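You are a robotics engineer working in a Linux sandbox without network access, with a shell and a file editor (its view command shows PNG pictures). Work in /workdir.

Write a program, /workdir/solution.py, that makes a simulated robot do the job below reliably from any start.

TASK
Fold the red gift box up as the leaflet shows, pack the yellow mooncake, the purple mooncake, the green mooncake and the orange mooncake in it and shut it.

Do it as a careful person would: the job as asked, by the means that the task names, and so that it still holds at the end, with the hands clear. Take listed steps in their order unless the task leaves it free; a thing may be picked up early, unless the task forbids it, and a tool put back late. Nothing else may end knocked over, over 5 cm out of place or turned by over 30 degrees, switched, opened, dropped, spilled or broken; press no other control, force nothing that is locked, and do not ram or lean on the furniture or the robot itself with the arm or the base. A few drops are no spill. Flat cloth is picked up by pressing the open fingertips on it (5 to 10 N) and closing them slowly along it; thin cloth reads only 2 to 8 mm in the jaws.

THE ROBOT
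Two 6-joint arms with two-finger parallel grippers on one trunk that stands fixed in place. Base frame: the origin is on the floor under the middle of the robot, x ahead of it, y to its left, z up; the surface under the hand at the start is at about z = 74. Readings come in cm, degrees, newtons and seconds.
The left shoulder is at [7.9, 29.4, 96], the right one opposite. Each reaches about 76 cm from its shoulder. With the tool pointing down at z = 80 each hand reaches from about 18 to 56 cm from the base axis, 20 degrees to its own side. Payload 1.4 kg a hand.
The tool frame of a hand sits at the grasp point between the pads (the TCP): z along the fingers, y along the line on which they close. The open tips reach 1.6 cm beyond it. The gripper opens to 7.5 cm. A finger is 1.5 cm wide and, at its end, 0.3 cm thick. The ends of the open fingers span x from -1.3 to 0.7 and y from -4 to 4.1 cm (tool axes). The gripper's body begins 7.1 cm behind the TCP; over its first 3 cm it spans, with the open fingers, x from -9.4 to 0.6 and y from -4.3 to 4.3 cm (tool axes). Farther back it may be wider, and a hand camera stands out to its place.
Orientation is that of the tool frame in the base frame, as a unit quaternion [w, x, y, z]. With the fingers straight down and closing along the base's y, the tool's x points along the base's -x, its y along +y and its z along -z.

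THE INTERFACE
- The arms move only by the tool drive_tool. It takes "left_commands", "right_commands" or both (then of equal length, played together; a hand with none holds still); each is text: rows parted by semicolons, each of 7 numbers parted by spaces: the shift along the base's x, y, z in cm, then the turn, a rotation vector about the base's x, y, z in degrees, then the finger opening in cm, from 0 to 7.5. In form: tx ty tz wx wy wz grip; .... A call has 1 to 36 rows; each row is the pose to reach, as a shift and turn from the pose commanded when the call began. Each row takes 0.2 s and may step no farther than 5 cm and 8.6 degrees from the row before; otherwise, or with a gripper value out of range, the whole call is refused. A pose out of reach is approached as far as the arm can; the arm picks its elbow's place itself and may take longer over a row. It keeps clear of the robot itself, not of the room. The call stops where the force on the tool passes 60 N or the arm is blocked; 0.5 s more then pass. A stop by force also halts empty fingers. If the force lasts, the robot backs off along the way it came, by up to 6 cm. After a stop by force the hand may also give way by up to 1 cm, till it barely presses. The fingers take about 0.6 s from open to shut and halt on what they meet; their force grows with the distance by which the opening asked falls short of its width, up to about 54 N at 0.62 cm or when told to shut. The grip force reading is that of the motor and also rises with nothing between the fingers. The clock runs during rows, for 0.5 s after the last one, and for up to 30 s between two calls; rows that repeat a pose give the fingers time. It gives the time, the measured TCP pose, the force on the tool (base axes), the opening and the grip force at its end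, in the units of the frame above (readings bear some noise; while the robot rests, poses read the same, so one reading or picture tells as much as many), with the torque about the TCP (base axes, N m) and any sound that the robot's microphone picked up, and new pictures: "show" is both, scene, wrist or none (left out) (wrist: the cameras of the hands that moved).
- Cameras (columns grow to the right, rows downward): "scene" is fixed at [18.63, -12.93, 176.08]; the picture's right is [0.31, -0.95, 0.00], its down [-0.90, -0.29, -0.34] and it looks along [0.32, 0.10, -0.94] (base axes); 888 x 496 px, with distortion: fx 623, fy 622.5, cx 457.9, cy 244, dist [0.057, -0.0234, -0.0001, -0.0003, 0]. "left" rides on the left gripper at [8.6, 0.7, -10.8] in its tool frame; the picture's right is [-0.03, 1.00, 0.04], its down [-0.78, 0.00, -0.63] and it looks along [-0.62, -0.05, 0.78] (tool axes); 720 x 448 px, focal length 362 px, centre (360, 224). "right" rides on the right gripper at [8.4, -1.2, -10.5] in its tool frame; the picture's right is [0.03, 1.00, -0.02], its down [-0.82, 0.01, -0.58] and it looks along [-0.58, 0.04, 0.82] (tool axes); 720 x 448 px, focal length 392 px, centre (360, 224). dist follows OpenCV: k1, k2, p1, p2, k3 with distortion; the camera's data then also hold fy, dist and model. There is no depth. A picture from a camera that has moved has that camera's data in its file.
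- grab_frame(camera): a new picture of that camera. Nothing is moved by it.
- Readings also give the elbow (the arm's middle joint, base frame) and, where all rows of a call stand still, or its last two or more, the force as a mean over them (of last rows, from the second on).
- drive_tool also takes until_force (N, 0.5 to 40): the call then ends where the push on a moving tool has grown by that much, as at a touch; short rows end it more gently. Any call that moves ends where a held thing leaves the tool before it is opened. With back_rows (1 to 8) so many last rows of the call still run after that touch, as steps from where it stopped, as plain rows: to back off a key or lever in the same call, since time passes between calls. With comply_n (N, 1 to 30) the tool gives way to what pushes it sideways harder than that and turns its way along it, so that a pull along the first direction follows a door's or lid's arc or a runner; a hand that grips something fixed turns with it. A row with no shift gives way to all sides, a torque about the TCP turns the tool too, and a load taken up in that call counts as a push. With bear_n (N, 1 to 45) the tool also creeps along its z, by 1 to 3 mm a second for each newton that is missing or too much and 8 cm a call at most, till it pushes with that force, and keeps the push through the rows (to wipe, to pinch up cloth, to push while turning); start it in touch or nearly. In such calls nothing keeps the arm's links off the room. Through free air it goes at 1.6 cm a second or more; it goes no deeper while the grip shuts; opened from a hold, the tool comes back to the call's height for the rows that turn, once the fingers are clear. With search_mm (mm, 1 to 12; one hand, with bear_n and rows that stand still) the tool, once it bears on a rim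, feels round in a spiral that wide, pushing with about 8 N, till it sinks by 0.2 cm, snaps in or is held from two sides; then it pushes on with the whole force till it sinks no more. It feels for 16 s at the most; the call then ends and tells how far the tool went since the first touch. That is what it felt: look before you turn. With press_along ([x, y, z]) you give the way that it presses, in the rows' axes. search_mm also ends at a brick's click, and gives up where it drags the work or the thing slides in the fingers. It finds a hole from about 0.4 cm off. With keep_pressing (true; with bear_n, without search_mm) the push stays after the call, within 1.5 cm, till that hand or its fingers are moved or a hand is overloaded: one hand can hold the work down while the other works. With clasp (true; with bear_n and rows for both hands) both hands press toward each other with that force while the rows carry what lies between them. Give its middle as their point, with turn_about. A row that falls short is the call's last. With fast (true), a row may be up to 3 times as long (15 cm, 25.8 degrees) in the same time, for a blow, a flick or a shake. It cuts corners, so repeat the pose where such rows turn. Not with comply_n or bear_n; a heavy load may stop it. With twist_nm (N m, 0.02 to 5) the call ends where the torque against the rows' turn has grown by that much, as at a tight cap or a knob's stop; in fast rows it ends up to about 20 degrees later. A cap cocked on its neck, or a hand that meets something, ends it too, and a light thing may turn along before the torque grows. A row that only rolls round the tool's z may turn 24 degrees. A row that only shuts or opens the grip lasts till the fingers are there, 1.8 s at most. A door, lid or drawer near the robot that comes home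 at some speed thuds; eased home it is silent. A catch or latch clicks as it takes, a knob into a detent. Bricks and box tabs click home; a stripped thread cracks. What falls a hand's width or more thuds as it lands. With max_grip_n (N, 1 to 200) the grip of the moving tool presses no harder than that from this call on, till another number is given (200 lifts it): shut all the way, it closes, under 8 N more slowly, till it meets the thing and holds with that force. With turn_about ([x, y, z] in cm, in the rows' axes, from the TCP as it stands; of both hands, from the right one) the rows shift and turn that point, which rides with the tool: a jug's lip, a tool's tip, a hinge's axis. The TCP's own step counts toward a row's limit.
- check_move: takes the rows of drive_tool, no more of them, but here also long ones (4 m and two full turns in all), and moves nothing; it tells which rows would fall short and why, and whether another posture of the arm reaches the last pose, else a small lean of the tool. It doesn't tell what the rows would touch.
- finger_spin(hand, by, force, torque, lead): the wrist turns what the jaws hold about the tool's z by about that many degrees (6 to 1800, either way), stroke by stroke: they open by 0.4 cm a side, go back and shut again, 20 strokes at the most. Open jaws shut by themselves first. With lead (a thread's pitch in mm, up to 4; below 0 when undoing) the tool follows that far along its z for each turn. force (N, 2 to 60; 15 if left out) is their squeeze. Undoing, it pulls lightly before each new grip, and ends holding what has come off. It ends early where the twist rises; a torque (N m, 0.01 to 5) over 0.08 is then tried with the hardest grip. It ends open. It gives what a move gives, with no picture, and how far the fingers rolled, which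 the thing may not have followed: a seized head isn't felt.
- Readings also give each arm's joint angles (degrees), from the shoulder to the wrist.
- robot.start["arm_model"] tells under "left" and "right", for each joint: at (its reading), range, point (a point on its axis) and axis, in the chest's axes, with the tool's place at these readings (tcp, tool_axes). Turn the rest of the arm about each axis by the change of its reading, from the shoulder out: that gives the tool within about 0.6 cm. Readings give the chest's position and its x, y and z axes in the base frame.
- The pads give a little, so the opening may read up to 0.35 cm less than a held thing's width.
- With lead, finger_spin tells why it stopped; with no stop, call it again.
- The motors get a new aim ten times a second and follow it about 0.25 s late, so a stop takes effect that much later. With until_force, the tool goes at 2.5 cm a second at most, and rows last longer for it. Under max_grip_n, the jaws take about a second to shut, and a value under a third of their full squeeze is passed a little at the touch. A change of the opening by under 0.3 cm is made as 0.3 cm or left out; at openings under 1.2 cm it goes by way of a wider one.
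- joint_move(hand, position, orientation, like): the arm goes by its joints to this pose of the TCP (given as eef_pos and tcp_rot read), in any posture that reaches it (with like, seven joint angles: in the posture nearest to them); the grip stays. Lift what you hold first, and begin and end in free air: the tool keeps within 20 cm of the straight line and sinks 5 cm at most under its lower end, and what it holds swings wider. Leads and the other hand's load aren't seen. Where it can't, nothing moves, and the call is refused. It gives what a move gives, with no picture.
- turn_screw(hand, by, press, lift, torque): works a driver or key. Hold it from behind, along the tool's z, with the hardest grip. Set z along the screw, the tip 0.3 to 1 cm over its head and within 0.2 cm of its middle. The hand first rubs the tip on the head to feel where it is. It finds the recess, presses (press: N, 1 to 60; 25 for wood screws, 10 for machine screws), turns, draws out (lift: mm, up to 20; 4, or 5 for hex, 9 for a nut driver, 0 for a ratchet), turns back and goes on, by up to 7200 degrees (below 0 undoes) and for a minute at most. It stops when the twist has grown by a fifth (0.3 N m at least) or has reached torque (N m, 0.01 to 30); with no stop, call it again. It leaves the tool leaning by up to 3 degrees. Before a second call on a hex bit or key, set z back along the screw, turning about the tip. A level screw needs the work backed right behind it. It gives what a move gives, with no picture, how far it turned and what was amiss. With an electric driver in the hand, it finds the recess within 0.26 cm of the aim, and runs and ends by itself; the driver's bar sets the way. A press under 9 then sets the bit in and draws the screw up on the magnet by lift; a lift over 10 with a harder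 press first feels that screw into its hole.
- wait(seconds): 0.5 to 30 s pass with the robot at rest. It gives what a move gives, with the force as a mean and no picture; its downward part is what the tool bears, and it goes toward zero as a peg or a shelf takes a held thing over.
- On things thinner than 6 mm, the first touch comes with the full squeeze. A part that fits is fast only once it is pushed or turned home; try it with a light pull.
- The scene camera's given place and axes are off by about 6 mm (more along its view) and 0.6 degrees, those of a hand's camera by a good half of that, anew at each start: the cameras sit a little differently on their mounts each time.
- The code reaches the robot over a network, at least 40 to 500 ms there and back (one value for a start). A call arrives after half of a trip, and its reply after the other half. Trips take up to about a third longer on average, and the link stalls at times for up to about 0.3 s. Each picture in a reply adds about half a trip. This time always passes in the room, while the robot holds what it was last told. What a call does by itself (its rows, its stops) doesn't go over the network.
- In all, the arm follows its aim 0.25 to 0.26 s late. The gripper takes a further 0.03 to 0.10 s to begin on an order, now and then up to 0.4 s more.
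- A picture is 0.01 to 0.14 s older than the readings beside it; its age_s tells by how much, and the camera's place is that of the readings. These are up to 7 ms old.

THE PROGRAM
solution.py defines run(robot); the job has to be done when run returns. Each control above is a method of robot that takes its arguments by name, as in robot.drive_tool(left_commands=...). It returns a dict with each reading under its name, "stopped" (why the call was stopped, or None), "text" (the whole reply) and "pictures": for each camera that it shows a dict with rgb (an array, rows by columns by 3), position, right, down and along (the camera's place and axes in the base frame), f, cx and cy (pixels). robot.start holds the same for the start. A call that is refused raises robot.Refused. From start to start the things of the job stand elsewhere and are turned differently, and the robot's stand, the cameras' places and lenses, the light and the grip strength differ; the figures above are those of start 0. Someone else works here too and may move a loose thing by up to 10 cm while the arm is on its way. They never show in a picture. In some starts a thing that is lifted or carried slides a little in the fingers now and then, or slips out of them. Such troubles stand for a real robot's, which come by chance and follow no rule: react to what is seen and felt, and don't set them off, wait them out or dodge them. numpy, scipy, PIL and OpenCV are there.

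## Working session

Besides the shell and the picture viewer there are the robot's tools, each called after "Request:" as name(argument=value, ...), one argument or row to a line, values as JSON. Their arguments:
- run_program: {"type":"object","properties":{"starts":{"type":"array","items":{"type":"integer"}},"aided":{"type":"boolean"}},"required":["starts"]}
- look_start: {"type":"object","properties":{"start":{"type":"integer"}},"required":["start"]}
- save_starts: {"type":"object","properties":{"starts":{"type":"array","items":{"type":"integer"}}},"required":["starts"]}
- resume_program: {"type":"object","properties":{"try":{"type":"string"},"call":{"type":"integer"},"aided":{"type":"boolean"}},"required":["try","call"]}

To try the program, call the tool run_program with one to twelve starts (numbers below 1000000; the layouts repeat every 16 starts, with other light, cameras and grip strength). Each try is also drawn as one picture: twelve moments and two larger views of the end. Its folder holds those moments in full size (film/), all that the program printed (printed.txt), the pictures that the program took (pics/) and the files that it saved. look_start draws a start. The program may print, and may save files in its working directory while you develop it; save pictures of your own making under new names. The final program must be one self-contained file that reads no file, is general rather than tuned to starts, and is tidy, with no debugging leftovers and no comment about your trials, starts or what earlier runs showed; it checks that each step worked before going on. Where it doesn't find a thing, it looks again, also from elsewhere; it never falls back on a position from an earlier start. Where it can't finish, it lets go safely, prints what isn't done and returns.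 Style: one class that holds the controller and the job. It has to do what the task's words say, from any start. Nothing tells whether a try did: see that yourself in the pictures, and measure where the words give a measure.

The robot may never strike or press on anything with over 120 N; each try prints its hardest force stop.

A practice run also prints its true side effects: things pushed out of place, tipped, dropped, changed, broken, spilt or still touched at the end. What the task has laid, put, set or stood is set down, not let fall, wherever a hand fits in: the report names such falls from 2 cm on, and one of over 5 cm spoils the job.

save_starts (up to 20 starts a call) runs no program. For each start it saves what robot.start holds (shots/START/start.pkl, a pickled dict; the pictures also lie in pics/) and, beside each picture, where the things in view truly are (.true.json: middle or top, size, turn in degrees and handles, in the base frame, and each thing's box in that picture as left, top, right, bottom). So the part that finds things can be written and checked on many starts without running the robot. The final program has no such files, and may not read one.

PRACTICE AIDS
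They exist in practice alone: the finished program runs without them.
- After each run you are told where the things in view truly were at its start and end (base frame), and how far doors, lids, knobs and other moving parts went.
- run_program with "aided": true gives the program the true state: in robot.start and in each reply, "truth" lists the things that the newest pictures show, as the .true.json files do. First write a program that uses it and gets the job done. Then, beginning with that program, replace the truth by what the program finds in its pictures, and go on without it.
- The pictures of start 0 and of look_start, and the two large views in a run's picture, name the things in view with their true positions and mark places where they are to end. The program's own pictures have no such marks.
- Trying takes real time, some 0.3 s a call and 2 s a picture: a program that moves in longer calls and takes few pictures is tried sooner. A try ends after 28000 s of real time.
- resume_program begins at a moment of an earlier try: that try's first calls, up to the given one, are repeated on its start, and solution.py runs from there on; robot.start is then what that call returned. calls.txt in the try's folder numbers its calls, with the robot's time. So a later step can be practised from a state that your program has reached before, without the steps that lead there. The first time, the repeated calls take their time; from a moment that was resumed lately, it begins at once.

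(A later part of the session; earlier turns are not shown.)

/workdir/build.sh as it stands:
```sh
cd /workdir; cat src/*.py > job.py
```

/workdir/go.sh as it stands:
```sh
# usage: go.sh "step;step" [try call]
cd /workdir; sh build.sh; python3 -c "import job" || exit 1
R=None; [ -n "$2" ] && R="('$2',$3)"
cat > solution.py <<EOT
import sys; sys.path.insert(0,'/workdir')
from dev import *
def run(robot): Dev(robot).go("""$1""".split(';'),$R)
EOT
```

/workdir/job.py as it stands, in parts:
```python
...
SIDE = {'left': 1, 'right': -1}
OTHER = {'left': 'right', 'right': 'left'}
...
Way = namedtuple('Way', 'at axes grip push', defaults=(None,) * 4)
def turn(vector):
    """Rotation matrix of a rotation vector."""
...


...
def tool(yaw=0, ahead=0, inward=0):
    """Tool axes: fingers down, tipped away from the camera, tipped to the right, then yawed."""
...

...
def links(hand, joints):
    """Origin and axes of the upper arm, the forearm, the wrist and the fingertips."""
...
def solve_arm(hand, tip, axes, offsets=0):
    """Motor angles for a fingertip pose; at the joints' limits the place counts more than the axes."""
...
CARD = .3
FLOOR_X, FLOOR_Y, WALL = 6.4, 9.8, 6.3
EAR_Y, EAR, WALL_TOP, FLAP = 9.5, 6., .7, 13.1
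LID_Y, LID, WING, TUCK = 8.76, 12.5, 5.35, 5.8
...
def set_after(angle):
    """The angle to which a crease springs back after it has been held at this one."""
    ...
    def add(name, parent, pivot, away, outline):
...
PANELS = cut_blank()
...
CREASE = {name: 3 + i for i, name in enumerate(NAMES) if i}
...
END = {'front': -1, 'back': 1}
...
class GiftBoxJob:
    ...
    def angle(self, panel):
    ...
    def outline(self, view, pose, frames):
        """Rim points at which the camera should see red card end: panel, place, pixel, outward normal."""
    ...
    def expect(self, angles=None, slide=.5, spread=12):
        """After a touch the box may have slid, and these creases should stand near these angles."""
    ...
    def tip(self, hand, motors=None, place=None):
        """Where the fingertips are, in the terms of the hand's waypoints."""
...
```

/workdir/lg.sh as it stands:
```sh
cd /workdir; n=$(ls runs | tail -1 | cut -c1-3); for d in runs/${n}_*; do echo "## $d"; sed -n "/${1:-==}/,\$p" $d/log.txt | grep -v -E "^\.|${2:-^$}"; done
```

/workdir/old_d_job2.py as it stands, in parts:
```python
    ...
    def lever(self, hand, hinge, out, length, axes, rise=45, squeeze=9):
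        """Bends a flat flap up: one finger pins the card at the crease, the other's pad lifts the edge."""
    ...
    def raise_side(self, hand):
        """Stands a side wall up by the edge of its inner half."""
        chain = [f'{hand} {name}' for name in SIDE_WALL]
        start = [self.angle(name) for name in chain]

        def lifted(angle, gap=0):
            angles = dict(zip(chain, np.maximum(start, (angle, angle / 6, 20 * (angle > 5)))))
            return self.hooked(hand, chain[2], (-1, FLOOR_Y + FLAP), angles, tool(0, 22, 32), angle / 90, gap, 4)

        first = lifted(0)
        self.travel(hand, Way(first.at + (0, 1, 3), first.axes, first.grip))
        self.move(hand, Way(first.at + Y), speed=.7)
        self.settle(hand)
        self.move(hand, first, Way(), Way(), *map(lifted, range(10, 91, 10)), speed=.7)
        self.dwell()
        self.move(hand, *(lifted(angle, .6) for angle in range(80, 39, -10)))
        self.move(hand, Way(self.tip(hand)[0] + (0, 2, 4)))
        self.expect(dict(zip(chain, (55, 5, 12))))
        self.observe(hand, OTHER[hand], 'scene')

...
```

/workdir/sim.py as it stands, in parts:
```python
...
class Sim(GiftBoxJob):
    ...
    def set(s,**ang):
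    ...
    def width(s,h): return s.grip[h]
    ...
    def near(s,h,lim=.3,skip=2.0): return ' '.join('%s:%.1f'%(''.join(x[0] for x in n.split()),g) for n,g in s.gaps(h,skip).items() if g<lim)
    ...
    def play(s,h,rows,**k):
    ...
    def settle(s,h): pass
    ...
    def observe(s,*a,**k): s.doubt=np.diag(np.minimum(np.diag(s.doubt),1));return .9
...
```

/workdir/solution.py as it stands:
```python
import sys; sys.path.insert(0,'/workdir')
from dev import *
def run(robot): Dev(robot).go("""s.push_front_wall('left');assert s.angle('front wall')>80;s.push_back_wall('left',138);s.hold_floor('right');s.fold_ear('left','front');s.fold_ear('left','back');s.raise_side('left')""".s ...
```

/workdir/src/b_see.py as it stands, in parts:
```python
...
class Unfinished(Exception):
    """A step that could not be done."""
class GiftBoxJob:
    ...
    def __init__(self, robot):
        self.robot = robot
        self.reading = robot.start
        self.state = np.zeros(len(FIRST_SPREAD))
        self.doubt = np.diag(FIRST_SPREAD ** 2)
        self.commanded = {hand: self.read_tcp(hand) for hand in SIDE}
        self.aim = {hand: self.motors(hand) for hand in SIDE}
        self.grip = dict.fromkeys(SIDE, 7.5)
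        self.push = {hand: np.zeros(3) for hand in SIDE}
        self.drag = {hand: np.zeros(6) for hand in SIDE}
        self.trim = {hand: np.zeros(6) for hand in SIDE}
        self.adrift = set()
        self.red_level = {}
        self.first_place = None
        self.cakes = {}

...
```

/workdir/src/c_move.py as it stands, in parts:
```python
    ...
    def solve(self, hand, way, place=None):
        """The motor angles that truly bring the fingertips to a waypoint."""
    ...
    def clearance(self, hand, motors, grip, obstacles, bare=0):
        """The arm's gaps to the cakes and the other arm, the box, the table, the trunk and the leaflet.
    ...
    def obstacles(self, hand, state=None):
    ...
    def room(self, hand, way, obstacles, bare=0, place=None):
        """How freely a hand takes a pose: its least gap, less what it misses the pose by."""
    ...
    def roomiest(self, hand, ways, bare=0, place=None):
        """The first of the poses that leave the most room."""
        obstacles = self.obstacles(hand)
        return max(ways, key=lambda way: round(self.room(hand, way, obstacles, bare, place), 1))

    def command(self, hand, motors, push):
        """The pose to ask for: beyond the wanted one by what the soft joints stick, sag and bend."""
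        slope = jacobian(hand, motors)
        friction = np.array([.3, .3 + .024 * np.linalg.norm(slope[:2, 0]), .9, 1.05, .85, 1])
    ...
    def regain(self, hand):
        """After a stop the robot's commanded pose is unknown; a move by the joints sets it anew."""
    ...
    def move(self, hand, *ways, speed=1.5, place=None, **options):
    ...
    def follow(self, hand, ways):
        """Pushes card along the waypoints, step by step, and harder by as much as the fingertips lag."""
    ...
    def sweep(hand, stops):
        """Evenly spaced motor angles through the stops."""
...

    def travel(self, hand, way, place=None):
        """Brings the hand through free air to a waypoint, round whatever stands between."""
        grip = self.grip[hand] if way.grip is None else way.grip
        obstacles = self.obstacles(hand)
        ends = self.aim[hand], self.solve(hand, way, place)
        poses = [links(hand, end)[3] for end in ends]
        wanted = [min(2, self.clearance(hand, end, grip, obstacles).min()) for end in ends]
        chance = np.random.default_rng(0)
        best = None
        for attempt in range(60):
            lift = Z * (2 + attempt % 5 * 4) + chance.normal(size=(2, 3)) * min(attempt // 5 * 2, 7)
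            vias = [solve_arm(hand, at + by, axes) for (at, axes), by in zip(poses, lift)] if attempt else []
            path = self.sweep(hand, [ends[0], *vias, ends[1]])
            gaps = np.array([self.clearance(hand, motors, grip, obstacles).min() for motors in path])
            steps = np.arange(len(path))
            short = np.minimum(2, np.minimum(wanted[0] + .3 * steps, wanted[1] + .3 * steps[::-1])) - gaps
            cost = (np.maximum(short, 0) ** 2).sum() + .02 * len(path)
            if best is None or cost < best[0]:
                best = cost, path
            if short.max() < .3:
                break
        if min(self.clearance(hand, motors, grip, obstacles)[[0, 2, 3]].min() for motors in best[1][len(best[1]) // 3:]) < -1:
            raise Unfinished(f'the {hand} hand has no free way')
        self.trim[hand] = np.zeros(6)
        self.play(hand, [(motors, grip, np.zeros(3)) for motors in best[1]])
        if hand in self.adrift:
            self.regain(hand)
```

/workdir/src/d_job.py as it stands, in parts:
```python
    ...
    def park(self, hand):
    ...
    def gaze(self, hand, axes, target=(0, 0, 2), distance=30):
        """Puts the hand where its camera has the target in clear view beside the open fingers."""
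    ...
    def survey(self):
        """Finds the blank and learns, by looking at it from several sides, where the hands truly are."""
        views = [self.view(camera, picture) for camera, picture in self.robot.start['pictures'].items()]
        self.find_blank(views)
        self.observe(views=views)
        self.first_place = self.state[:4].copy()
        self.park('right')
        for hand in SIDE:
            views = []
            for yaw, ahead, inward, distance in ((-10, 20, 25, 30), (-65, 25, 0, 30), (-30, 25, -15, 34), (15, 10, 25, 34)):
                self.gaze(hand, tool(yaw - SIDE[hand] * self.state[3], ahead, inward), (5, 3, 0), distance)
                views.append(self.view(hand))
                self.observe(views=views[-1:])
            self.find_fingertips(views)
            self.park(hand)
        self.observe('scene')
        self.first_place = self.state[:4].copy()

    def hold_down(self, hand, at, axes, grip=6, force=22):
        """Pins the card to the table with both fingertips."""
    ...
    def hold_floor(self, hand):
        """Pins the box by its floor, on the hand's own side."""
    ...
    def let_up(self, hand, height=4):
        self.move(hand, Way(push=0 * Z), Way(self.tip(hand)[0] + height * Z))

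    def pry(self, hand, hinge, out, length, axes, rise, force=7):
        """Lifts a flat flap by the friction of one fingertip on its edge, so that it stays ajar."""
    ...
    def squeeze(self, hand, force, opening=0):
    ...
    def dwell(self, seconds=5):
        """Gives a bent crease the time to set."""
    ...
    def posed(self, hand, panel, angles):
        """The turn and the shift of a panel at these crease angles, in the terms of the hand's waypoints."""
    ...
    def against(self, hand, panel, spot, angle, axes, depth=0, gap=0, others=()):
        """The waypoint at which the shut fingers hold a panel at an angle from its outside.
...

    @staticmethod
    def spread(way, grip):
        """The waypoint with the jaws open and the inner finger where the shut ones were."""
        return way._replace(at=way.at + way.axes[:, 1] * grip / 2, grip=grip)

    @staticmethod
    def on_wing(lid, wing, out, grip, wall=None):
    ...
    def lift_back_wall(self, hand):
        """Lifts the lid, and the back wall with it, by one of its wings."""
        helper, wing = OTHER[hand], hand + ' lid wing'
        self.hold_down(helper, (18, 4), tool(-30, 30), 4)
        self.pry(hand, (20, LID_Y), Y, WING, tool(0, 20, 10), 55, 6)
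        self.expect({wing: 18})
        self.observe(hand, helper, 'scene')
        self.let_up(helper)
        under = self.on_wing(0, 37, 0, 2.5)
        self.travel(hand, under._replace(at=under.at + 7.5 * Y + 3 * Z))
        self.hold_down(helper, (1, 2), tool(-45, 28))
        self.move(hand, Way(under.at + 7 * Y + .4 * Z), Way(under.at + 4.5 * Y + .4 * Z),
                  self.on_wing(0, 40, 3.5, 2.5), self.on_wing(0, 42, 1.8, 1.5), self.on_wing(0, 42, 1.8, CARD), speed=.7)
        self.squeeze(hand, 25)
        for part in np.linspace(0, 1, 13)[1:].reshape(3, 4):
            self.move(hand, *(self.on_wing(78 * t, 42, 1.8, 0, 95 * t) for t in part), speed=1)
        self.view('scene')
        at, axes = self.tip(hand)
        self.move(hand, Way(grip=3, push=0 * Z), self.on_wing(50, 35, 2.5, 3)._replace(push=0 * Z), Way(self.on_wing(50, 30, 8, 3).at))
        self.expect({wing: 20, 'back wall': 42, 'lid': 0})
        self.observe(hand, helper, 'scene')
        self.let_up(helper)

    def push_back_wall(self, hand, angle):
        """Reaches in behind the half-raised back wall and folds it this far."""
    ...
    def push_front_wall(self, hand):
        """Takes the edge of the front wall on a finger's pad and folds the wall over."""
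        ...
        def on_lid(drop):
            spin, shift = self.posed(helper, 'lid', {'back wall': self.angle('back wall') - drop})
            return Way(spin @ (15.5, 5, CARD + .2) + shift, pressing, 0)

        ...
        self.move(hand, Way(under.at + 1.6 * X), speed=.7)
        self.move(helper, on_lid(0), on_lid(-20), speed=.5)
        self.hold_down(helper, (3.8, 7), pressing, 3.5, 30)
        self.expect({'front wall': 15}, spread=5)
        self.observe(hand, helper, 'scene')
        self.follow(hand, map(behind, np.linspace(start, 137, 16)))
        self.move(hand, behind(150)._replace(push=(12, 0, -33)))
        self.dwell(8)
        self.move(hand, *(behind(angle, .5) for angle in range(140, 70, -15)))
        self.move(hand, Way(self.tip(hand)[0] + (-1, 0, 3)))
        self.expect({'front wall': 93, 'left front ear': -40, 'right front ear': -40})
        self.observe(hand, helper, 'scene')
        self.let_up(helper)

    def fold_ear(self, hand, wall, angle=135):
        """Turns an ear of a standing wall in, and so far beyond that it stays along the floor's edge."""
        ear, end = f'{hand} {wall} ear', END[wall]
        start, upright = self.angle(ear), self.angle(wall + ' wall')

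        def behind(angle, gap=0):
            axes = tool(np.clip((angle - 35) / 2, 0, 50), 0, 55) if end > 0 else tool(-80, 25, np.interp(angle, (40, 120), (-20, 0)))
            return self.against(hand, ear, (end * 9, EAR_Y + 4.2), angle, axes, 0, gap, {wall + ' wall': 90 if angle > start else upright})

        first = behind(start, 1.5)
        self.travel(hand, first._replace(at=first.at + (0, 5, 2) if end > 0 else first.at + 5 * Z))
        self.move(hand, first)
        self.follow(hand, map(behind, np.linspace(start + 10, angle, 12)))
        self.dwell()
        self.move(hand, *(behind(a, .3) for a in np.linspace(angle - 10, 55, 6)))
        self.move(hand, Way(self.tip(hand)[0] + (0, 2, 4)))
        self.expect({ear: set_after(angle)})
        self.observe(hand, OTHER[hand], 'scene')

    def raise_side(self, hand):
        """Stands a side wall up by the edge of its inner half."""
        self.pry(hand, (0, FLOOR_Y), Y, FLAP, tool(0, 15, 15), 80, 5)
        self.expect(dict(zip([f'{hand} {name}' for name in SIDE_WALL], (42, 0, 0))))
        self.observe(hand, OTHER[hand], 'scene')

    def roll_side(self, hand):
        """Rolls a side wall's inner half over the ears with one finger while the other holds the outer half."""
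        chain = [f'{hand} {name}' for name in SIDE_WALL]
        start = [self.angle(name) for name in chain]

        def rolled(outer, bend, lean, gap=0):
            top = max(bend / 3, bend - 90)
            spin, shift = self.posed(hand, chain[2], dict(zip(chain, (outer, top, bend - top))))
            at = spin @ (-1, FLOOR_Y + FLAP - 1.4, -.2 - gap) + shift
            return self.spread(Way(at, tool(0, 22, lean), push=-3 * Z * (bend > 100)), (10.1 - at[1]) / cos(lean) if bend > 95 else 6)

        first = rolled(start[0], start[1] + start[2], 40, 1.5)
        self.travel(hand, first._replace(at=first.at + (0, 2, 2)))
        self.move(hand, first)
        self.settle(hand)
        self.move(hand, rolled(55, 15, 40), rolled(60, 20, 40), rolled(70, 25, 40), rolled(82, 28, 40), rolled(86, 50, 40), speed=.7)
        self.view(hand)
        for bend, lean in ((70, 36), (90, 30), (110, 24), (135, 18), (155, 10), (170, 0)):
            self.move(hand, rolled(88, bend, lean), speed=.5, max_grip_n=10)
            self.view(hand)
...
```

View /workdir/v/m.png

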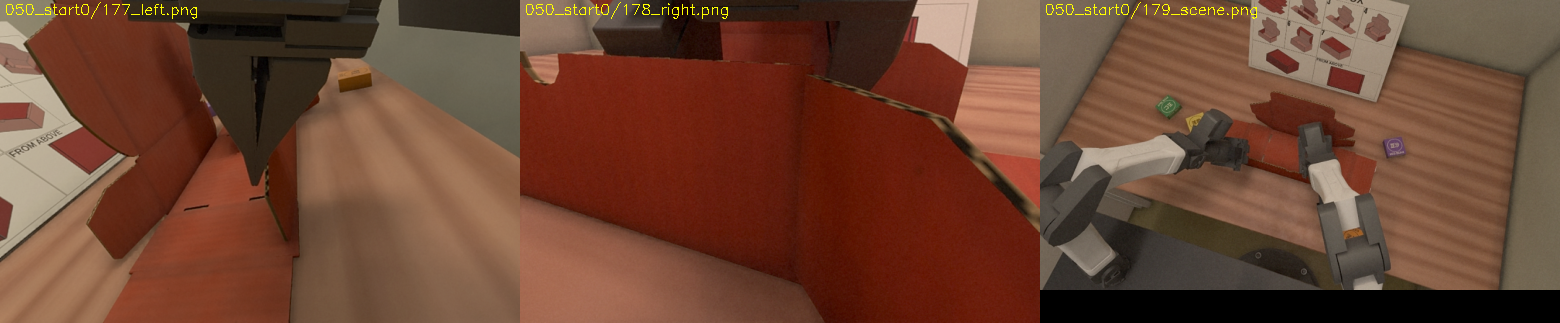

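```bash
cd /workdir && python3 - <<'E'
s=open('src/d_job.py').read();old=open('old_d_job2.py').read()
def cut(t,name,nxt): return t[t.index("    def %s("%name):t.index("    def %s("%nxt)]
s=s.replace(cut(s,'pry','squeeze'),'''    def lever(self, hand, panel, spot, length, axes, bias=0):
        """Bends a flat flap up: one finger pins the card at the crease, the other's pad lifts the edge."""
        span = min(7.5, length + 1.6)
        edge = np.array([spot[0], spot[1] + length, 0])

        def tilted(angle, about, reach, **more):
            return Way(about + turn(X * (angle + bias)) @ Y * reach, turn(X * (angle + bias)) @ axes, **more)

        beside = tilted(-4.5, edge + .9 * Y, -span / 2, grip=span)
        self.travel(hand, beside._replace(at=beside.at + 4 * Z))
        self.move(hand, Way(beside.at + Z), speed=1)
        self.settle(hand)
        self.move(hand, Way(beside.at - .15 * Z), Way(), Way(push=-2 * Z), Way(beside.at + (0, -1.2, -.15), push=-2 * (Y + Z)), speed=.4)
        edge[1] = self.tip(hand)[0][1] + span / 2
        self.move(hand, tilted(-4, edge, -span / 2, push=-5 * Z), Way(push=-26 * Z))
        for step in range(1, 5):
            span -= .31
            rows = self.rows(hand, [tilted(step - 4.4, edge, -span / 2)] * 3)
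            self.play(hand, rows + [(rows[-1][0], span, rows[-1][2])] * 3, max_grip_n=10)
        span = self.width(hand)
        rows = self.rows(hand, [tilted(angle, edge - span * Y + CARD * Z, span / 2) for angle in np.r_[0:4:.5, 5:48:9j]])
        self.play(hand, [(motors, self.grip[hand], push) for motors, _, push in rows])
        self.dwell(3)
        self.play(hand, [(self.aim[hand], span, -2 * Z)] * 2)
        self.move(hand, Way(self.tip(hand)[0] + Z, grip=7.5, push=0 * Z), Way(self.tip(hand)[0] + 5 * Z))
        self.expect({panel: 18})
        self.inspect(hand, panel)

    def inspect(self, hand, *panels):
        """Looks at these panels, from further sides too while their creases stay in doubt."""
        spin, shift = self.posed(hand, panels[0], {})
        target = spin @ (*PANELS[panels[0]].outline.mean(0), 0) + shift
        for axes in (tool(-25, 25, 15), tool(-70, 25), tool(-5, 30, 0)):
            self.gaze(hand, axes, target)
            if self.observe(hand, 'scene') > .6 and all(self.doubt[CREASE[name], CREASE[name]] < 16 for name in panels):
                break

''')
s=s.replace('''        self.hold_down(helper, (18, 4), tool(-30, 30), 4)
        self.pry(hand, (20, LID_Y), Y, WING, tool(0, 20, 10), 55, 6)
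        self.expect({wing: 18})
        self.observe(hand, helper, 'scene')
        self.let_up(helper)
''','''        self.lever(hand, wing, (20, LID_Y), WING, tool(0, 28))
''')
s=s.replace(cut(s,'raise_side','roll_side'),cut(old,'raise_side','roll_side'))
s=s.replace(cut(s,'fold_ear','raise_side'),'''    def fold_ear(self, hand, wall, angle=150):
        """Turns an ear of a standing wall in, and so far beyond that it stays along the floor's edge."""
        ear, end, upright = f'{hand} {wall} ear', END[wall], self.angle(wall + ' wall')

        def behind(angle, gap=0):
            axes = tool(np.clip((angle - 35) / 2, 0, 50), 0, 55) if end > 0 else tool(-85, 48, np.interp(angle, (50, 140), (-22, 15)))
            spot = end * np.interp(angle, (0, 70), (8.1, 9.6)), EAR_Y + 4.2
            return self.against(hand, ear, spot, angle, axes, 0, gap, {wall + ' wall': np.interp(angle, (0, 150), (upright, 84))})

        first = behind(-48, 1.2)
        self.travel(hand, first._replace(at=first.at + (0, 5, 3)))
        self.move(hand, Way(first.at + (end, 5, 0)), first)
        self.follow(hand, map(behind, np.linspace(-30, angle, 14)))
        self.dwell()
        self.move(hand, *(behind(a, .3) for a in np.linspace(angle - 10, 60, 6)))
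        self.move(hand, Way(self.tip(hand)[0] + (0, 2, 4)))
        self.expect({ear: set_after(angle)})
        self.inspect(hand, ear)

    def true_wall(self, hand, wall):
        """Pushes a wall that has sunk back until its ears stand on the floor."""
        panel, end = wall + ' wall', END[wall]

        def behind(angle, gap=0):
            way = self.against(hand, panel, (end * 11.4, 6), angle, tool(0, 0, 60) if end > 0 else tool(-90, 22, -25), gap=gap)
            return way._replace(push=-1.2 * end * X * (gap == 0))

        first = behind(self.angle(panel), 1.2)
        clear = first._replace(at=first.at + ((0, 10, 3) if end > 0 else 4 * Z))
        self.travel(hand, clear)
        self.move(hand, first)
        self.follow(hand, map(behind, (86, 91, 95)))
        self.move(hand, first, clear)
        self.expect({panel: 90}, spread=5)

''')
s=s.replace('''        self.move(hand, *(behind(angle, .5) for angle in range(140, 70, -15)))
        self.move(hand, Way(self.tip(hand)[0] + (-1, 0, 3)))
        self.expect({'front wall': 93,''','''        self.move(hand, *(behind(angle, .5) for angle in range(140, 70, -15)))
        self.move(hand, Way((-FLOOR_X - 2, 3.5, WALL - 1.5), tool(-90, 22), 7), Way((-FLOOR_X - 4.2, 3.5, WALL - 1.5)), speed=.7)
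        self.move(hand, Way(self.tip(hand)[0] + (1, 0, 4)))
        self.expect({'front wall': 85,''')
open('src/d_job.py','w').write(s)
E
cat > t8.py <<'E'
from sim import *
for x in (43,45,47.6):
  s=Sim((x,0,74,0),bw=92,fw=85,fe=-45,be=-30,llw=15)
  for h in SIDE:
    s.park(OTHER[h]);s.lever(h,h+' inner wall',(-1,16.8),6.1,tool(0,25));s.hold_floor(OTHER[h]);s.fold_ear(h,'front');s.fold_ear(h,'back')
    if h=='right': s.true_wall(h,'front');s.true_wall(h,'back')
    s.let_up(OTHER[h])
  print(x,*s.warn,sep='\n  ')
E
sh build.sh; python3 t8.py
```

```text
Traceback (most recent call last):
  File "/workdir/t8.py", line 5, in <module>
    s.park(OTHER[h]);s.lever(h,h+' inner wall',(-1,16.8),6.1,tool(0,25));s.hold_floor(OTHER[h]);s.fold_ear(h,'front');s.fold_ear(h,'back')
                     ~~~~~~~^^^^^^^^^^^^^^^^^^^^^^^^^^^^^^^^^^^^^^^^^^^^
  File "/workdir/job.py", line 866, in lever
    self.inspect(hand, panel)
    ~~~~~~~~~~~~^^^^^^^^^^^^^
  File "/workdir/job.py", line 873, in inspect
    self.gaze(hand, axes, target)
    ~~~~~~~~~^^^^^^^^^^^^^^^^^^^^
  File "/workdir/job.py", line 789, in gaze
    self.travel(hand, Way(at, axes, 7.5))
    ~~~~~~~~~~~^^^^^^^^^^^^^^^^^^^^^^^^^^
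  File "/workdir/job.py", line 775, in travel
    raise Unfinished(f'the {hand} hand has no free way')
job.Unfinished: the right hand has no free way
```

```bash
cd /workdir && python3 - <<'E'
s=open('src/d_job.py').read()
def cut(t,name,nxt): return t[t.index("    def %s("%name):t.index("    def %s("%nxt)]
s=s.replace(cut(s,'gaze','survey'),'''    @staticmethod
    def gazing(axes, target, distance=30):
        """The waypoint from which the hand's camera has the target in clear view beside the open fingers."""
        return Way(target - axes @ (distance * np.array([-.42, 0, .9]) + (8.4, .8, -12.3)), axes, 7.5)

''').replace("self.gaze(hand, tool(yaw - SIDE[hand] * self.state[3], ahead, inward), (5, 3, 0), distance)","self.travel(hand, self.gazing(tool(yaw - SIDE[hand] * self.state[3], ahead, inward), (5, 3, 0), distance))")
s=s.replace('''        for axes in (tool(-25, 25, 15), tool(-70, 25), tool(-5, 30, 0)):
            self.gaze(hand, axes, target)
''','''        obstacles = self.obstacles(hand)
        ways = [self.gazing(tool(yaw, ahead, inward), target, 31) for ahead in (15, 0, 30)
                for yaw, inward in ((-60, 0), (-20, 20), (-95, 0))]
        for way in sorted(ways, key=lambda way: -min(0, round(self.room(hand, way, obstacles) - 1)))[:3]:
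            self.travel(hand, way)
''')
open('src/d_job.py','w').write(s)
E
sh build.sh; python3 t8.py
```

```text
Traceback (most recent call last):
  File "/workdir/t8.py", line 5, in <module>
    s.park(OTHER[h]);s.lever(h,h+' inner wall',(-1,16.8),6.1,tool(0,25));s.hold_floor(OTHER[h]);s.fold_ear(h,'front');s.fold_ear(h,'back')
                                                                         ~~~~~~~~~~~~^^^^^^^^^^
  File "/workdir/job.py", line 819, in hold_floor
    self.hold_down(hand, way.at[:2], way.axes, way.grip, 28)
    ~~~~~~~~~~~~~~^^^^^^^^^^^^^^^^^^^^^^^^^^^^^^^^^^^^^^^^^^
  File "/workdir/job.py", line 812, in hold_down
    self.travel(hand, Way(spot + 4 * Z, axes, grip))
    ~~~~~~~~~~~^^^^^^^^^^^^^^^^^^^^^^^^^^^^^^^^^^^^^
  File "/workdir/job.py", line 775, in travel
    raise Unfinished(f'the {hand} hand has no free way')
job.Unfinished: the left hand has no free way
```

```bash
cd /workdir && python3 - <<'E'
s=open('src/c_move.py').read()
a=s.index("    def travel(")
s=s[:a]+'''    def route(self, hand, goal, grip):
        """Motor angles through free air to the goal, and the least gaps once the hand is under way."""
        obstacles = self.obstacles(hand)
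        ends = self.aim[hand], goal
        poses = [links(hand, end)[3] for end in ends]
        wanted = [min(2, self.clearance(hand, end, grip, obstacles).min()) for end in ends]
        chance = np.random.default_rng(0)
        best = None
        for attempt in range(60):
            lift = Z * (2 + attempt % 5 * 4) + chance.normal(size=(2, 3)) * min(attempt // 5 * 2, 7)
            vias = [solve_arm(hand, at + by, axes) for (at, axes), by in zip(poses, lift)] if attempt else []
            path = self.sweep(hand, [ends[0], *vias, ends[1]])
            gaps = np.array([self.clearance(hand, motors, grip, obstacles) for motors in path])
            steps = np.arange(len(path))
            short = np.minimum(2, np.minimum(wanted[0] + .3 * steps, wanted[1] + .3 * steps[::-1])) - gaps.min(1)
            cost = (np.maximum(short, 0) ** 2).sum() + .02 * len(path)
            if best is None or cost < best[0]:
                best = cost, path, gaps[len(path) // 3:].min(0)
            if short.max() < .3:
                break
        return best[1:]

    def travel(self, hand, way, place=None):
        """Brings the hand to a waypoint, round whatever stands between; an idle other hand makes way."""
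        grip, goal = self.grip[hand] if way.grip is None else way.grip, self.solve(hand, way, place)
        self.idle.discard(hand)
        path, gaps = self.route(hand, goal, grip)
        if gaps[0] < 1.7 and OTHER[hand] in self.idle:
            self.park(OTHER[hand])
            path, gaps = self.route(hand, goal, grip)
        if gaps[[0, 2, 3]].min() < -1:
            raise Unfinished(f'the {hand} hand has no free way')
        self.trim[hand] = np.zeros(6)
        self.play(hand, [(motors, grip, np.zeros(3)) for motors in path])
        if hand in self.adrift:
            self.regain(hand)
'''
open('src/c_move.py','w').write(s)
s=open('src/b_see.py').read()
s=s.replace("        self.adrift = set()\n","        self.adrift = set()\n        self.idle = set(SIDE)\n")
open('src/b_see.py','w').write(s)
s=open('src/d_job.py').read()
s=s.replace("Way(self.tip(hand)[0] + height * Z))\n","Way(self.tip(hand)[0] + height * Z))\n        self.idle.add(hand)\n")
s=s.replace("for name in panels):\n                break\n","for name in panels):\n                break\n        self.idle.add(hand)\n")
open('src/d_job.py','w').write(s)
E
sh build.sh; python3 t8.py
```

```text
43
  fold_ear>inspect>travel l card:-0.6
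  lever>inspect>travel r card:0.3 miss 0.1cm 16deg
  fold_ear>inspect>travel r card:-0.6 miss 0.3cm 45deg
45
  fold_ear>inspect>travel l card:-0.6
  lever>inspect>travel r card:0.3 miss 0.1cm 19deg
  fold_ear>inspect>travel r card:-0.5 miss 0.3cm 49deg
47.6
  fold_ear>travel l  miss 0.0cm 8deg
  fold_ear l  miss 0.0cm 7deg
  fold_ear>inspect>travel l card:-0.6
  lever>inspect>travel r card:0.3 miss 0.1cm 22deg
  fold_ear>travel r  miss 0.0cm 8deg
  fold_ear r  miss 0.0cm 7deg
  fold_ear>inspect>travel r card:-0.4 miss 0.4cm 54deg
```

```bash
cd /workdir && python3 - <<'E'
s=open('src/c_move.py').read()
s=s.replace('''        ends = self.aim[hand], goal
''','''        ends, grips = (self.aim[hand], goal), (self.grip[hand], grip)
''').replace("wanted = [min(2, self.clearance(hand, end, grip, obstacles).min()) for end in ends]","wanted = [min(2, self.clearance(hand, *end, obstacles).min()) for end in zip(ends, grips)]")
s=s.replace('''            gaps = np.array([self.clearance(hand, motors, grip, obstacles) for motors in path])
''','''            path = [(motors, grips[2 * i + 2 > len(path)]) for i, motors in enumerate(path)]
            gaps = np.array([self.clearance(hand, *row, obstacles) for row in path])
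''').replace("self.play(hand, [(motors, grip, np.zeros(3)) for motors in path])","self.play(hand, [(*row, np.zeros(3)) for row in path])")
open('src/c_move.py','w').write(s)
E
sh go.sh "s.push_front_wall('left');assert s.angle('front wall')>75;s.push_back_wall('left',138);s.lever('left','left inner wall',(-1,16.8),6.1,tool(0,25));s.hold_floor('right');s.fold_ear('left','front');s.fold_ear('left','back');s.raise_side('left');s.true_wall('left','front');s.true_wall('left','back');s.inspect('left','left outer wall')" 046_start0 70
```

```text
(no output)
```

Request:
resume_program(
  try="046_start0",
  call=70,
  aided=true,
)

```text
start 0: the program ran to its end; ended at 434 s after 143 calls; force stops 0; side effects: moon box is still touched; picture: runs/051_start0/film.png
truly, at the start (base frame, cm): red gift box middle [41.1, 4.8, 74.2], turned -88.0 degrees; yellow mooncake middle [48.2, 31.4, 75.2], turned -49.0 degrees; red gift box inside top [41.5, 4.8, 74.3], turned -88.0 degrees; purple mooncake middle [59.1, -26.0, 75.2], turned -62.0 degrees; green mooncake middle [50.6, 41.9, 75.2], turned 158.0 degrees; orange mooncake middle [30.7, -20.9, 75.2], turned 83.0 degrees; red gift box right front ear middle [32.0, -7.8, 74.2], turned to -0.0 degrees (shut 90.0, open 0.0); red gift box front wall middle [31.6, 4.5, 74.2], turned to 0.0 degrees (shut 90.0, open 0.0); red gift box left front ear middle [31.3, 16.9, 74.2], turned to -0.0 degrees (shut 90.0, open 0.0); red gift box left wall top middle [40.6, 21.3, 74.2], turned to 0.0 degrees (shut 90.0, open 0.0); red gift box left outer wall middle [40.7, 17.8, 74.2], turned to 0.0 degrees (shut 90.0, open 0.0); red gift box left inner wall middle [40.5, 24.7, 74.2], turned to 0.0 degrees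 (shut 90.0, open 0.0); red gift box right outer wall middle [41.5, -8.2, 74.2], turned to 0.0 degrees (shut 90.0, open 0.0); red gift box right wall top middle [41.6, -11.7, 74.2], turned to 0.0 degrees (shut 90.0, open 0.0); red gift box right inner wall middle [41.7, -15.1, 74.2], turned to 0.0 degrees (shut 90.0, open 0.0); red gift box left back ear middle [50.1, 17.4, 74.2], turned to 0.0 degrees (shut 90.0, open 0.0)
truly, at the end (base frame, cm): red gift box middle [47.3, 0.4, 74.2], turned -88.0 degrees; yellow mooncake middle [48.2, 31.4, 75.2], turned -49.0 degrees; red gift box inside top [47.7, 0.4, 74.3], turned -88.0 degrees; purple mooncake middle [59.1, -26.0, 75.2], turned -62.0 degrees; orange mooncake middle [30.7, -20.9, 75.2], turned 83.0 degrees; red gift box right outer wall middle [47.8, -12.6, 74.2], turned to 0.0 degrees (shut 90.0, open 0.0); red gift box back wall middle [54.3, 0.6, 77.3], turned to 80.2 degrees (shut 90.0, open 0.0); red gift box right back ear middle [54.8, -11.7, 77.1], turned to -2.8 degrees (shut 90.0, open 0.0); red gift box front wall middle [41.0, 0.1, 77.3], turned to 92.1 degrees (shut 90.0, open 0.0); red gift box right wall top middle [47.9, -16.1, 74.2], turned to -0.2 degrees (shut 90.0, open 0.0); red gift box right front ear middle [39.5, -11.5, 77.3], turned to -44.6 degrees (shut 90.0, open 0.0); red gift box right inner wall middle [48.1, -19.5, 74.2], turned to 0.1 degrees (shut 90.0, open 0.0); red gift box right lid wing middle [57.7, -10.3, 86.3], turned to 0.0 degrees (shut 90.0, open 0.0); red gift box lid middle [57.3, 0.7, 86.1], turned to -13.6 degrees (shut 90.0, open 0.0); red gift box left inner wall middle [46.6, 20.2, 74.9], turned to 15.0 degrees (shut 90.0, open 0.0); red gift box left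 back ear middle [51.1, 10.4, 77.7], turned to 82.4 degrees (shut 90.0, open 0.0)
truly, parts that move: red gift box right front ear turns from 90 (shut) to 0 (open) degrees: -0 at the start, -78.9 to 1.3 on the way, -44.6 at the end; red gift box front wall turns from 90 (shut) to 0 (open) degrees: 0 at the start, 0 to 161.6 on the way, 92.1 at the end; red gift box left front ear turns from 90 (shut) to 0 (open) degrees: -0 at the start, -78.9 to 147.8 on the way, 84.9 at the end; red gift box left wall top turns from 90 (shut) to 0 (open) degrees: 0 at the start, -4.4 to 8.5 on the way, -1.4 at the end; red gift box left outer wall turns from 90 (shut) to 0 (open) degrees: 0 at the start, -0.4 to 0.5 on the way, 0.1 at the end; red gift box left inner wall turns from 90 (shut) to 0 (open) degrees: 0 at the start, -0.3 to 44.2 on the way, 15 at the end; red gift box right outer wall turns from 90 (shut) to 0 (open) degrees: 0 at the start, 0 to 2.7 on the way, 0 at the end; red gift box right wall top turns from 90 (shut) to 0 (open) degrees: 0 at the start, -0.2 to 0.9 on the way, -0.2 at the end
```

```bash
cd /workdir && sh lg.sh " 98 " "settle|follow|travel" | cut -c1-150
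```

```text
## runs/051_start0
  98 push_fron l 0.0,3.7,1.9 e -0.0,0.2,-2.3 w5.0   rfe=-78 lfe=-78 fw=161
 100 push_fron l -5.8,3.4,6.5 e 0.1,-0.1,0.2 w5.1   rfe=-45 lfe=-45 fw=96
 101 push_fron l -10.1,3.4,4.8 e 0.5,-0.1,-0.0 w7.0   fw=83
 102 push_fron l -8.7,3.2,9.2 e 0.5,-0.2,0.4 w7.0   
 105 OBS lrs 0.71 0.1,-0.8,-0.1,-0.6 fw=83 bw=36 lfe=-43 llw=20? rfe=-45 5.7s
== assert s.angle('front wall')>75 from call 106 t 206.8
== s.push_back_wall('left',138) from call 106 t 206.8
 110 push_back l 14.0,8.3,2.0 e -0.0,0.3,-0.1 w3.0  leaf:-1.8 box(48.7 0.2 75.0 -2 t4) row=3
 111 push_back l 3.5,6.7,3.4 e 0.3,-0.2,-0.5 w0.0  leaf:-1.3 LIM3 box(47.4 0.4 74.2 2 t0) row=-0 bw=113
 112 push_back l 2.2,8.1,1.2 e -0.3,1.2,-1.8 w0.0   lbe=-3 rbe=-3 bw=138 lid=-23 llw=15
 114 push_back l 9.7,7.0,5.0 e 0.2,-0.1,0.4 w0.0  leaf:-0.8 LIM3 bw=80 lid=-12
 115 push_back l 10.8,18.2,7.3 e 0.1,0.3,0.3 w0.0  leaf:-1.2 LIM3 
 118 OBS lrs 0.74 0.0,-1.1,-0.1,-0.9 fw=84? bw=73 lfe=-42 lbe=5(-3) llw=20(16) rfe=-45? rbe=4(-3) 3.3s
== s.lever('left','left inner wall',(-1,16.8),6.1,tool(0,25)) from call 119 t 252.8
 121 lever l -1.2,20.0,1.0 e -0.2,-0.1,-0.3 w7.5   
 126 lever l -1.1,19.4,0.3 e -0.1,0.6,0.1 w7.5   
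 127 lever l -1.9,19.8,-0.3 e -0.9,0.4,-0.6 w7.4   
 128 lever l -1.9,19.9,-0.3 e -0.9,0.3,-0.5 w7.2   
 129 lever l -2.0,19.9,-0.5 e -1.0,0.1,-0.6 w6.9   
 130 lever l -2.2,19.9,-0.7 e -1.2,-0.0,-0.8 w6.9   
 131 lever l -2.1,19.9,-0.7 e -1.1,-0.2,-0.7 w6.9   
 132 lever l -1.4,18.4,2.1 e -0.4,-0.2,-0.8 w6.2   liw=43 lwt=8
 134 lever l -1.3,18.7,3.0 e -0.3,0.1,0.1 w6.9   liw=20 lwt=1
 135 lever l -1.2,18.7,8.5 e 0.1,0.0,0.5 w7.5   
 138 OBS ls 0.86 -0.2,-0.7,-0.1,-0.2 fw=86 bw=73 lfe=-44 lbe=5 llw=19 liw=21 rfe=-45? rbe=4(-3) 0.2s
== s.hold_floor('right') from call 138 t 293.8
== s.fold_ear('left','front') from call 140 t 300.4
 142 fold_ear l -11.7,9.0,2.1 e 0.5,-0.5,0.4 w0.0   
 158 fold_ear l -3.8,12.5,2.8 e -0.4,0.1,-0.2 w0.0   lfe=86
 159 fold_ear l -3.6,14.4,7.0 e 0.2,-0.1,0.3 w0.0   
 162 OBS ls 0.88 -0.4,-0.7,-0.1,-0.1 fw=84 bw=73(80) lid=-2(-12) lfe=87 lbe=5 llw=19 liw=21 rfe=-45? rbe=4(-3) 0.2s
== s.fold_ear('left','back') from call 162 t 334.0
 164 fold_ear l 12.9,8.8,0.6 e 0.1,-0.7,0.4 w0.0  leaf:-1.0 LIM3 
 180 fold_ear l 5.0,12.2,3.9 e 0.7,-0.1,0.3 w0.0   lbe=82
 181 fold_ear l 5.1,14.1,8.0 e 0.1,-0.1,0.1 w0.0   
 184 OBS ls 0.83 -0.2,-0.7,-0.1,-0.2 fw=83 bw=60(67) lid=-2(-12) lfe=86 lbe=84 llw=17 liw=22 rfe=-45 rbe=4(-3) 0.2s
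== s.raise_side('left') from call 184 t 373.2
 186 raise_sid l -1.1,20.6,1.9 e -0.1,-0.2,0.1 w4.1   liw=8 lwt=-4
 192 raise_sid l -1.1,4.8,11.8 e -0.1,-0.4,-0.4 w4.1   
 194 raise_sid l -1.2,15.9,9.3 e -0.2,-0.0,-0.5 w4.1   liw=15 lwt=-2
 195 raise_sid l -0.9,17.9,13.6 e 0.3,0.0,0.2 w4.1   
 198 OBS lrs 0.77 -0.3,-0.5,-0.1,-0.4 fw=81 bw=59(67) lfe=86 lbe=83 llw=17 lwt=-3? liw=12? rfe=-45? rbe=4(-3) 0.5s
== s.true_wall('left','front') from call 198 t 401.2
 200 true_wall l -9.0,6.2,4.5 e -0.1,0.3,-0.3 w0.0   
 204 true_wall l -8.5,5.5,9.3 e 0.4,-0.4,0.5 w0.0   
== s.true_wall('left','back') from call 204 t 412.2
 206 true_wall l 12.6,7.2,5.3 e 1.4,1.1,2.1 w0.0  leaf:-0.6 LIM3 bw=56 llw=40
 210 true_wall l 11.3,16.3,6.2 e 0.0,0.2,-0.0 w0.0  leaf:-0.6 LIM3 bw=80
== s.inspect('left','left outer wall') from call 210 t 427.5
 213 OBS ls 0.90 -0.0,-0.7,-0.1,-0.1 fw=93 bw=73(80) lid=-2(-14) lfe=86 lbe=83 llw=21 lwt=-4? liw=14? rfe=-45? rbe=4(-3) 0.5s
```

```bash
cd /workdir && python3 - <<'E'
s=open('src/d_job.py').read()
def cut(t,name,nxt): return t[t.index("    def %s("%name):t.index("    def %s("%nxt)]
s=s.replace(cut(s,'push_back_wall','push_front_wall'),'''    def push_back_wall(self, hand, angle=112):
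        """Reaches in behind the half-raised back wall and folds it beyond upright."""
        helper, start = OTHER[hand], self.angle('back wall')

        def behind(angle, gap=0):
            way = self.against(hand, 'back wall', (11.6, 7), angle, tool(0, 0, 60), gap=gap)
            return self.spread(way, 3 * (angle < 85 and not gap))

        entry = np.array([14, 8, 2.1]) if start < 45 else behind(start, 1.5).at
        self.hold_down(helper, (-3.5, 3), tool(-10, 36), 6)
        self.travel(hand, Way(entry + (0, 10, 3), behind(0).axes, 3))
        self.move(hand, Way(entry + 8 * Y), Way(entry))
        self.move(hand, *map(behind, np.linspace(max(50, start), angle, 12)), speed=.7)
        self.dwell(8)
        self.move(hand, *(behind(a, .3) for a in np.linspace(angle, set_after(angle) - 10, 8)))
        self.move(hand, Way(self.tip(hand)[0] + (1, 11, 2)))
        self.expect({'back wall': set_after(angle), 'lid': 0})
        self.inspect(hand, 'back wall')
        self.let_up(helper)

''')
s=s.replace("return Way(spin @ (15.5, 5, CARD + .2) + shift, pressing, 0)","return Way(spin @ (15.5, 5, CARD + .2) + shift, tool(-70, 27, -12), 0)")
s=s.replace('''            spot = end * np.interp(angle, (0, 70), (8.1, 9.6)), EAR_Y + 4.2
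            return self.against(hand, ear, spot, angle, axes, 0, gap, {wall + ' wall': np.interp(angle, (0, 150), (upright, 84))})

        first = behind(-48, 1.2)
''','''            spot = 9.4 if end > 0 else -np.interp(angle, (0, 70), (8.1, 9.6))
            return self.against(hand, ear, (spot, EAR_Y + 4.2), angle, axes, 0, gap)

        first = behind(start, 1.2)
''').replace("ear, end, upright = f'{hand} {wall} ear', END[wall], self.angle(wall + ' wall')","ear, end, start = f'{hand} {wall} ear', END[wall], -48 * (wall == 'front')")
s=s.replace("np.linspace(-30, angle, 14)","np.arange(angle, start + 10, -14)[::-1]")
s=s.replace('''        self.travel(hand, Way(first.at + (0, 1, 3), first.axes, first.grip))
        self.move(hand, Way(first.at + Y), speed=.7)
''','''        first.at[2] = max(first.at[2], 1.3)
        self.travel(hand, Way(first.at + (0, 2.2, 3), first.axes, first.grip))
        self.move(hand, Way(first.at + 2.2 * Y), speed=.7)
''')
s=s.replace("    def true_wall(",'''    def hold_ear(self, hand):
        """Pinches the back wall's folded ear and stands it on the floor, which rights the wall and pins the box."""
        ear, start = hand + ' back ear', self.angle('back wall')

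        def astride(wall, fold, grip):
            spin, shift = self.posed(hand, ear, {'back wall': wall, ear: fold})
            return Way(spin @ (8.7, EAR_Y + 3.9, CARD / 2) + shift, tool(0, wall - 52), grip)

        first = astride(start, self.angle(ear), 3)
        self.travel(hand, first._replace(at=first.at - 5.5 * first.axes[:, 2]))
        self.move(hand, first, speed=1)
        self.settle(hand)
        self.squeeze(hand, 50)
        self.move(hand, *(astride(wall, 90, 0)._replace(push=np.array([-2, 0, -5]) * (wall - 30) / 60)
                          for wall in np.linspace(start + 5, 91, 8)), Way(push=(-1, 0, -18)), speed=.7)

    def true_wall(''')
open('src/d_job.py','w').write(s)
E
cat > t8.py <<'E'
from sim import *
for x in (41,44,47):
  s=Sim((x,0,74,0));s.first_place[0]=41+(x-41)*.5
  s.lift_back_wall('left');s.push_back_wall('left');s.set(bw=52);s.push_front_wall('left')
  for h in SIDE: s.lever(h,h+' inner wall',(-1,16.8),6.1,tool(0,25))
  for h in ('right','left'):
    s.hold_floor(OTHER[h]);s.fold_ear(h,'front');s.fold_ear(h,'back');s.raise_side(h);s.idle.add(h)
    if h=='left': s.true_wall(h,'front');s.idle.add(h)
    s.let_up(OTHER[h])
  s.hold_ear('right');s.set(bw=90);print(s.near('right'));s.roll_side('left')
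  print(x,*[w for w in s.warn if 'inspect' not in w or ':' in w],sep='\n  ')
E
sh build.sh; python3 t8.py
```

```text
rfe:0.3 rbe:-0.5
41
  lift_back_wall>lever l  miss 0.1cm 12deg
  lift_back_wall l  miss 0.0cm 8deg
  lever l arm:-1.7
  lever l arm:-1.7
  lever l arm:-1.7
  fold_ear>inspect>travel r card:0.0 table:0.2 miss 0.2cm 27deg
  raise_side>travel r card:-0.1
rfe:0.3 rbe:-0.5
44
  lift_back_wall>lever l  miss 0.1cm 17deg
  lift_back_wall>travel l leaf:0.3
  lift_back_wall l leaf:0.2
  lift_back_wall l  miss 0.0cm 6deg
  push_back_wall>travel l  miss 0.0cm 7deg
  lever l arm:-1.4
  lever l arm:-1.4
  lever l arm:-1.2
  fold_ear>inspect>travel r card:0.0 table:0.2 miss 0.2cm 34deg
  raise_side>travel r card:0.1
rfe:0.3 rbe:-0.5
47
  lift_back_wall>lever l  miss 0.0cm 5deg
  lift_back_wall>lever l  miss 0.0cm 5deg
  lift_back_wall>lever l  miss 0.0cm 5deg
  lift_back_wall>lever l  miss 0.0cm 6deg
  lift_back_wall>lever l  miss 0.0cm 6deg
  lift_back_wall>lever l  miss 0.1cm 22deg
  lift_back_wall>travel l  miss 0.1cm 9deg
  lift_back_wall l  miss 0.1cm 10deg
  push_back_wall>travel l  miss 0.1cm 12deg
  push_back_wall l  miss 0.0cm 5deg
  lever l arm:-1.0
  lever l arm:-1.0
  lever l arm:-0.7
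  lever>inspect>travel r card:-0.4
  hold_floor>hold_down>travel>park>travel r card:-0.1
  fold_ear>travel r  miss 0.0cm 6deg
  fold_ear>inspect>travel r card:-0.6 table:-0.1 miss 0.3cm 41deg
  raise_side>travel r card:-0.8
  fold_ear>travel l  miss 0.0cm 6deg
  hold_ear>travel r  miss 0.0cm 5deg
```

```bash
cd /workdir && python3 - <<'E'
s=open('src/d_job.py').read()
s=s.replace("        beside = tilted(-4.5,","        self.park(OTHER[hand])\n        beside = tilted(-4.5,")
open('src/d_job.py','w').write(s)
E
sh go.sh "s.lift_back_wall('left');s.push_back_wall('left');s.slide_box('left',(43.5,1,0));s.push_front_wall('left');assert s.angle('front wall')>75;s.lever('left','left inner wall',(-1,16.8),6.1,tool(0,25));s.lever('right','right inner wall',(-1,16.8),6.1,tool(0,25));s.hold_floor('left');s.fold_ear('right','front');s.fold_ear('right','back');s.let_up('left');s.hold_floor('right');s.fold_ear('left','front');s.fold_ear('left','back');s.raise_side('left');s.true_wall('left','front');s.let_up('right');s.inspect('left','left outer wall');s.hold_ear('right')" 017_start0 20
```

```text
(no output)
```

Request:
resume_program(
  try="017_start0",
  call=20,
  aided=true,
)

```text
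start 0: the program ran to its end; ended at 217 s after 89 calls; force stops 0; side effects: none; picture: runs/052_start0/film.png
truly, at the start (base frame, cm): red gift box middle [41.1, 4.8, 74.2], turned -88.0 degrees; yellow mooncake middle [48.2, 31.4, 75.2], turned -49.0 degrees; red gift box inside top [41.5, 4.8, 74.3], turned -88.0 degrees; purple mooncake middle [59.1, -26.0, 75.2], turned -62.0 degrees; green mooncake middle [50.6, 41.9, 75.2], turned 158.0 degrees; orange mooncake middle [30.7, -20.9, 75.2], turned 83.0 degrees; red gift box right front ear middle [32.0, -7.8, 74.2], turned to -0.0 degrees (shut 90.0, open 0.0); red gift box front wall middle [31.6, 4.5, 74.2], turned to 0.0 degrees (shut 90.0, open 0.0); red gift box left front ear middle [31.3, 16.9, 74.2], turned to -0.0 degrees (shut 90.0, open 0.0); red gift box left wall top middle [40.6, 21.3, 74.2], turned to 0.0 degrees (shut 90.0, open 0.0); red gift box left outer wall middle [40.7, 17.8, 74.2], turned to 0.0 degrees (shut 90.0, open 0.0); red gift box left inner wall middle [40.5, 24.7, 74.2], turned to 0.0 degrees (shut 90.0, open 0.0); red gift box right outer wall middle [41.5, -8.2, 74.2], turned to 0.0 degrees (shut 90.0, open 0.0); red gift box right wall top middle [41.6, -11.7, 74.2], turned to 0.0 degrees (shut 90.0, open 0.0); red gift box right inner wall middle [41.7, -15.1, 74.2], turned to 0.0 degrees (shut 90.0, open 0.0); red gift box left back ear middle [50.1, 17.4, 74.2], turned to 0.0 degrees (shut 90.0, open 0.0)
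truly, at the end (base frame, cm): red gift box middle [41.6, 3.9, 74.2], turned -87.0 degrees; yellow mooncake middle [48.2, 31.4, 75.2], turned -49.0 degrees; red gift box inside top [42.0, 4.0, 74.3], turned -87.0 degrees; purple mooncake middle [59.1, -26.0, 75.2], turned -62.0 degrees; green mooncake middle [50.6, 41.9, 75.2], turned 158.0 degrees; orange mooncake middle [30.7, -20.9, 75.2], turned 83.0 degrees; red gift box right outer wall middle [42.3, -9.0, 74.2], turned to 0.0 degrees (shut 90.0, open 0.0); red gift box right back ear middle [51.7, -7.9, 74.2], turned to 0.0 degrees (shut 90.0, open 0.0); red gift box right wall top middle [42.5, -12.5, 74.2], turned to -0.0 degrees (shut 90.0, open 0.0); red gift box front wall middle [32.1, 3.5, 74.2], turned to 0.0 degrees (shut 90.0, open 0.0); red gift box back wall middle [51.2, 4.4, 74.2], turned to 0.5 degrees (shut 90.0, open 0.0); red gift box right inner wall middle [42.6, -15.9, 74.2], turned to -0.0 degrees (shut 90.0, open 0.0); red gift box left front ear middle [31.6, 15.8, 74.2], turned to 0.0 degrees (shut 90.0, open 0.0); red gift box right front ear middle [32.8, -8.9, 74.2], turned to 0.0 degrees (shut 90.0, open 0.0); red gift box left outer wall middle [40.9, 16.9, 74.2], turned to 0.1 degrees (shut 90.0, open 0.0); red gift box right lid wing middle [61.2, -6.1, 74.3], turned to 0.0 degrees (shut 90.0, open 0.0)
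truly, parts that move: red gift box right front ear turns from 90 (shut) to 0 (open) degrees: -0 at the start, -0 to -0 on the way, 0 at the end; red gift box front wall turns from 90 (shut) to 0 (open) degrees: 0 at the start, 0 to 0.1 on the way, 0 at the end; red gift box left front ear turns from 90 (shut) to 0 (open) degrees: -0 at the start, -0 to -0 on the way, 0 at the end; red gift box left wall top turns from 90 (shut) to 0 (open) degrees: 0 at the start, 0 to 0 on the way, -0 at the end; red gift box left outer wall turns from 90 (shut) to 0 (open) degrees: 0 at the start, 0 to 0.1 on the way, 0.1 at the end; red gift box left inner wall turns from 90 (shut) to 0 (open) degrees: 0 at the start, 0 to 0 on the way, -0 at the end; red gift box right outer wall turns from 90 (shut) to 0 (open) degrees: 0 at the start, 0 to 0.1 on the way, 0 at the end; red gift box right wall top turns from 90 (shut) to 0 (open) degrees: 0 at the start, 0 to 0 on the way, -0 at the end
```

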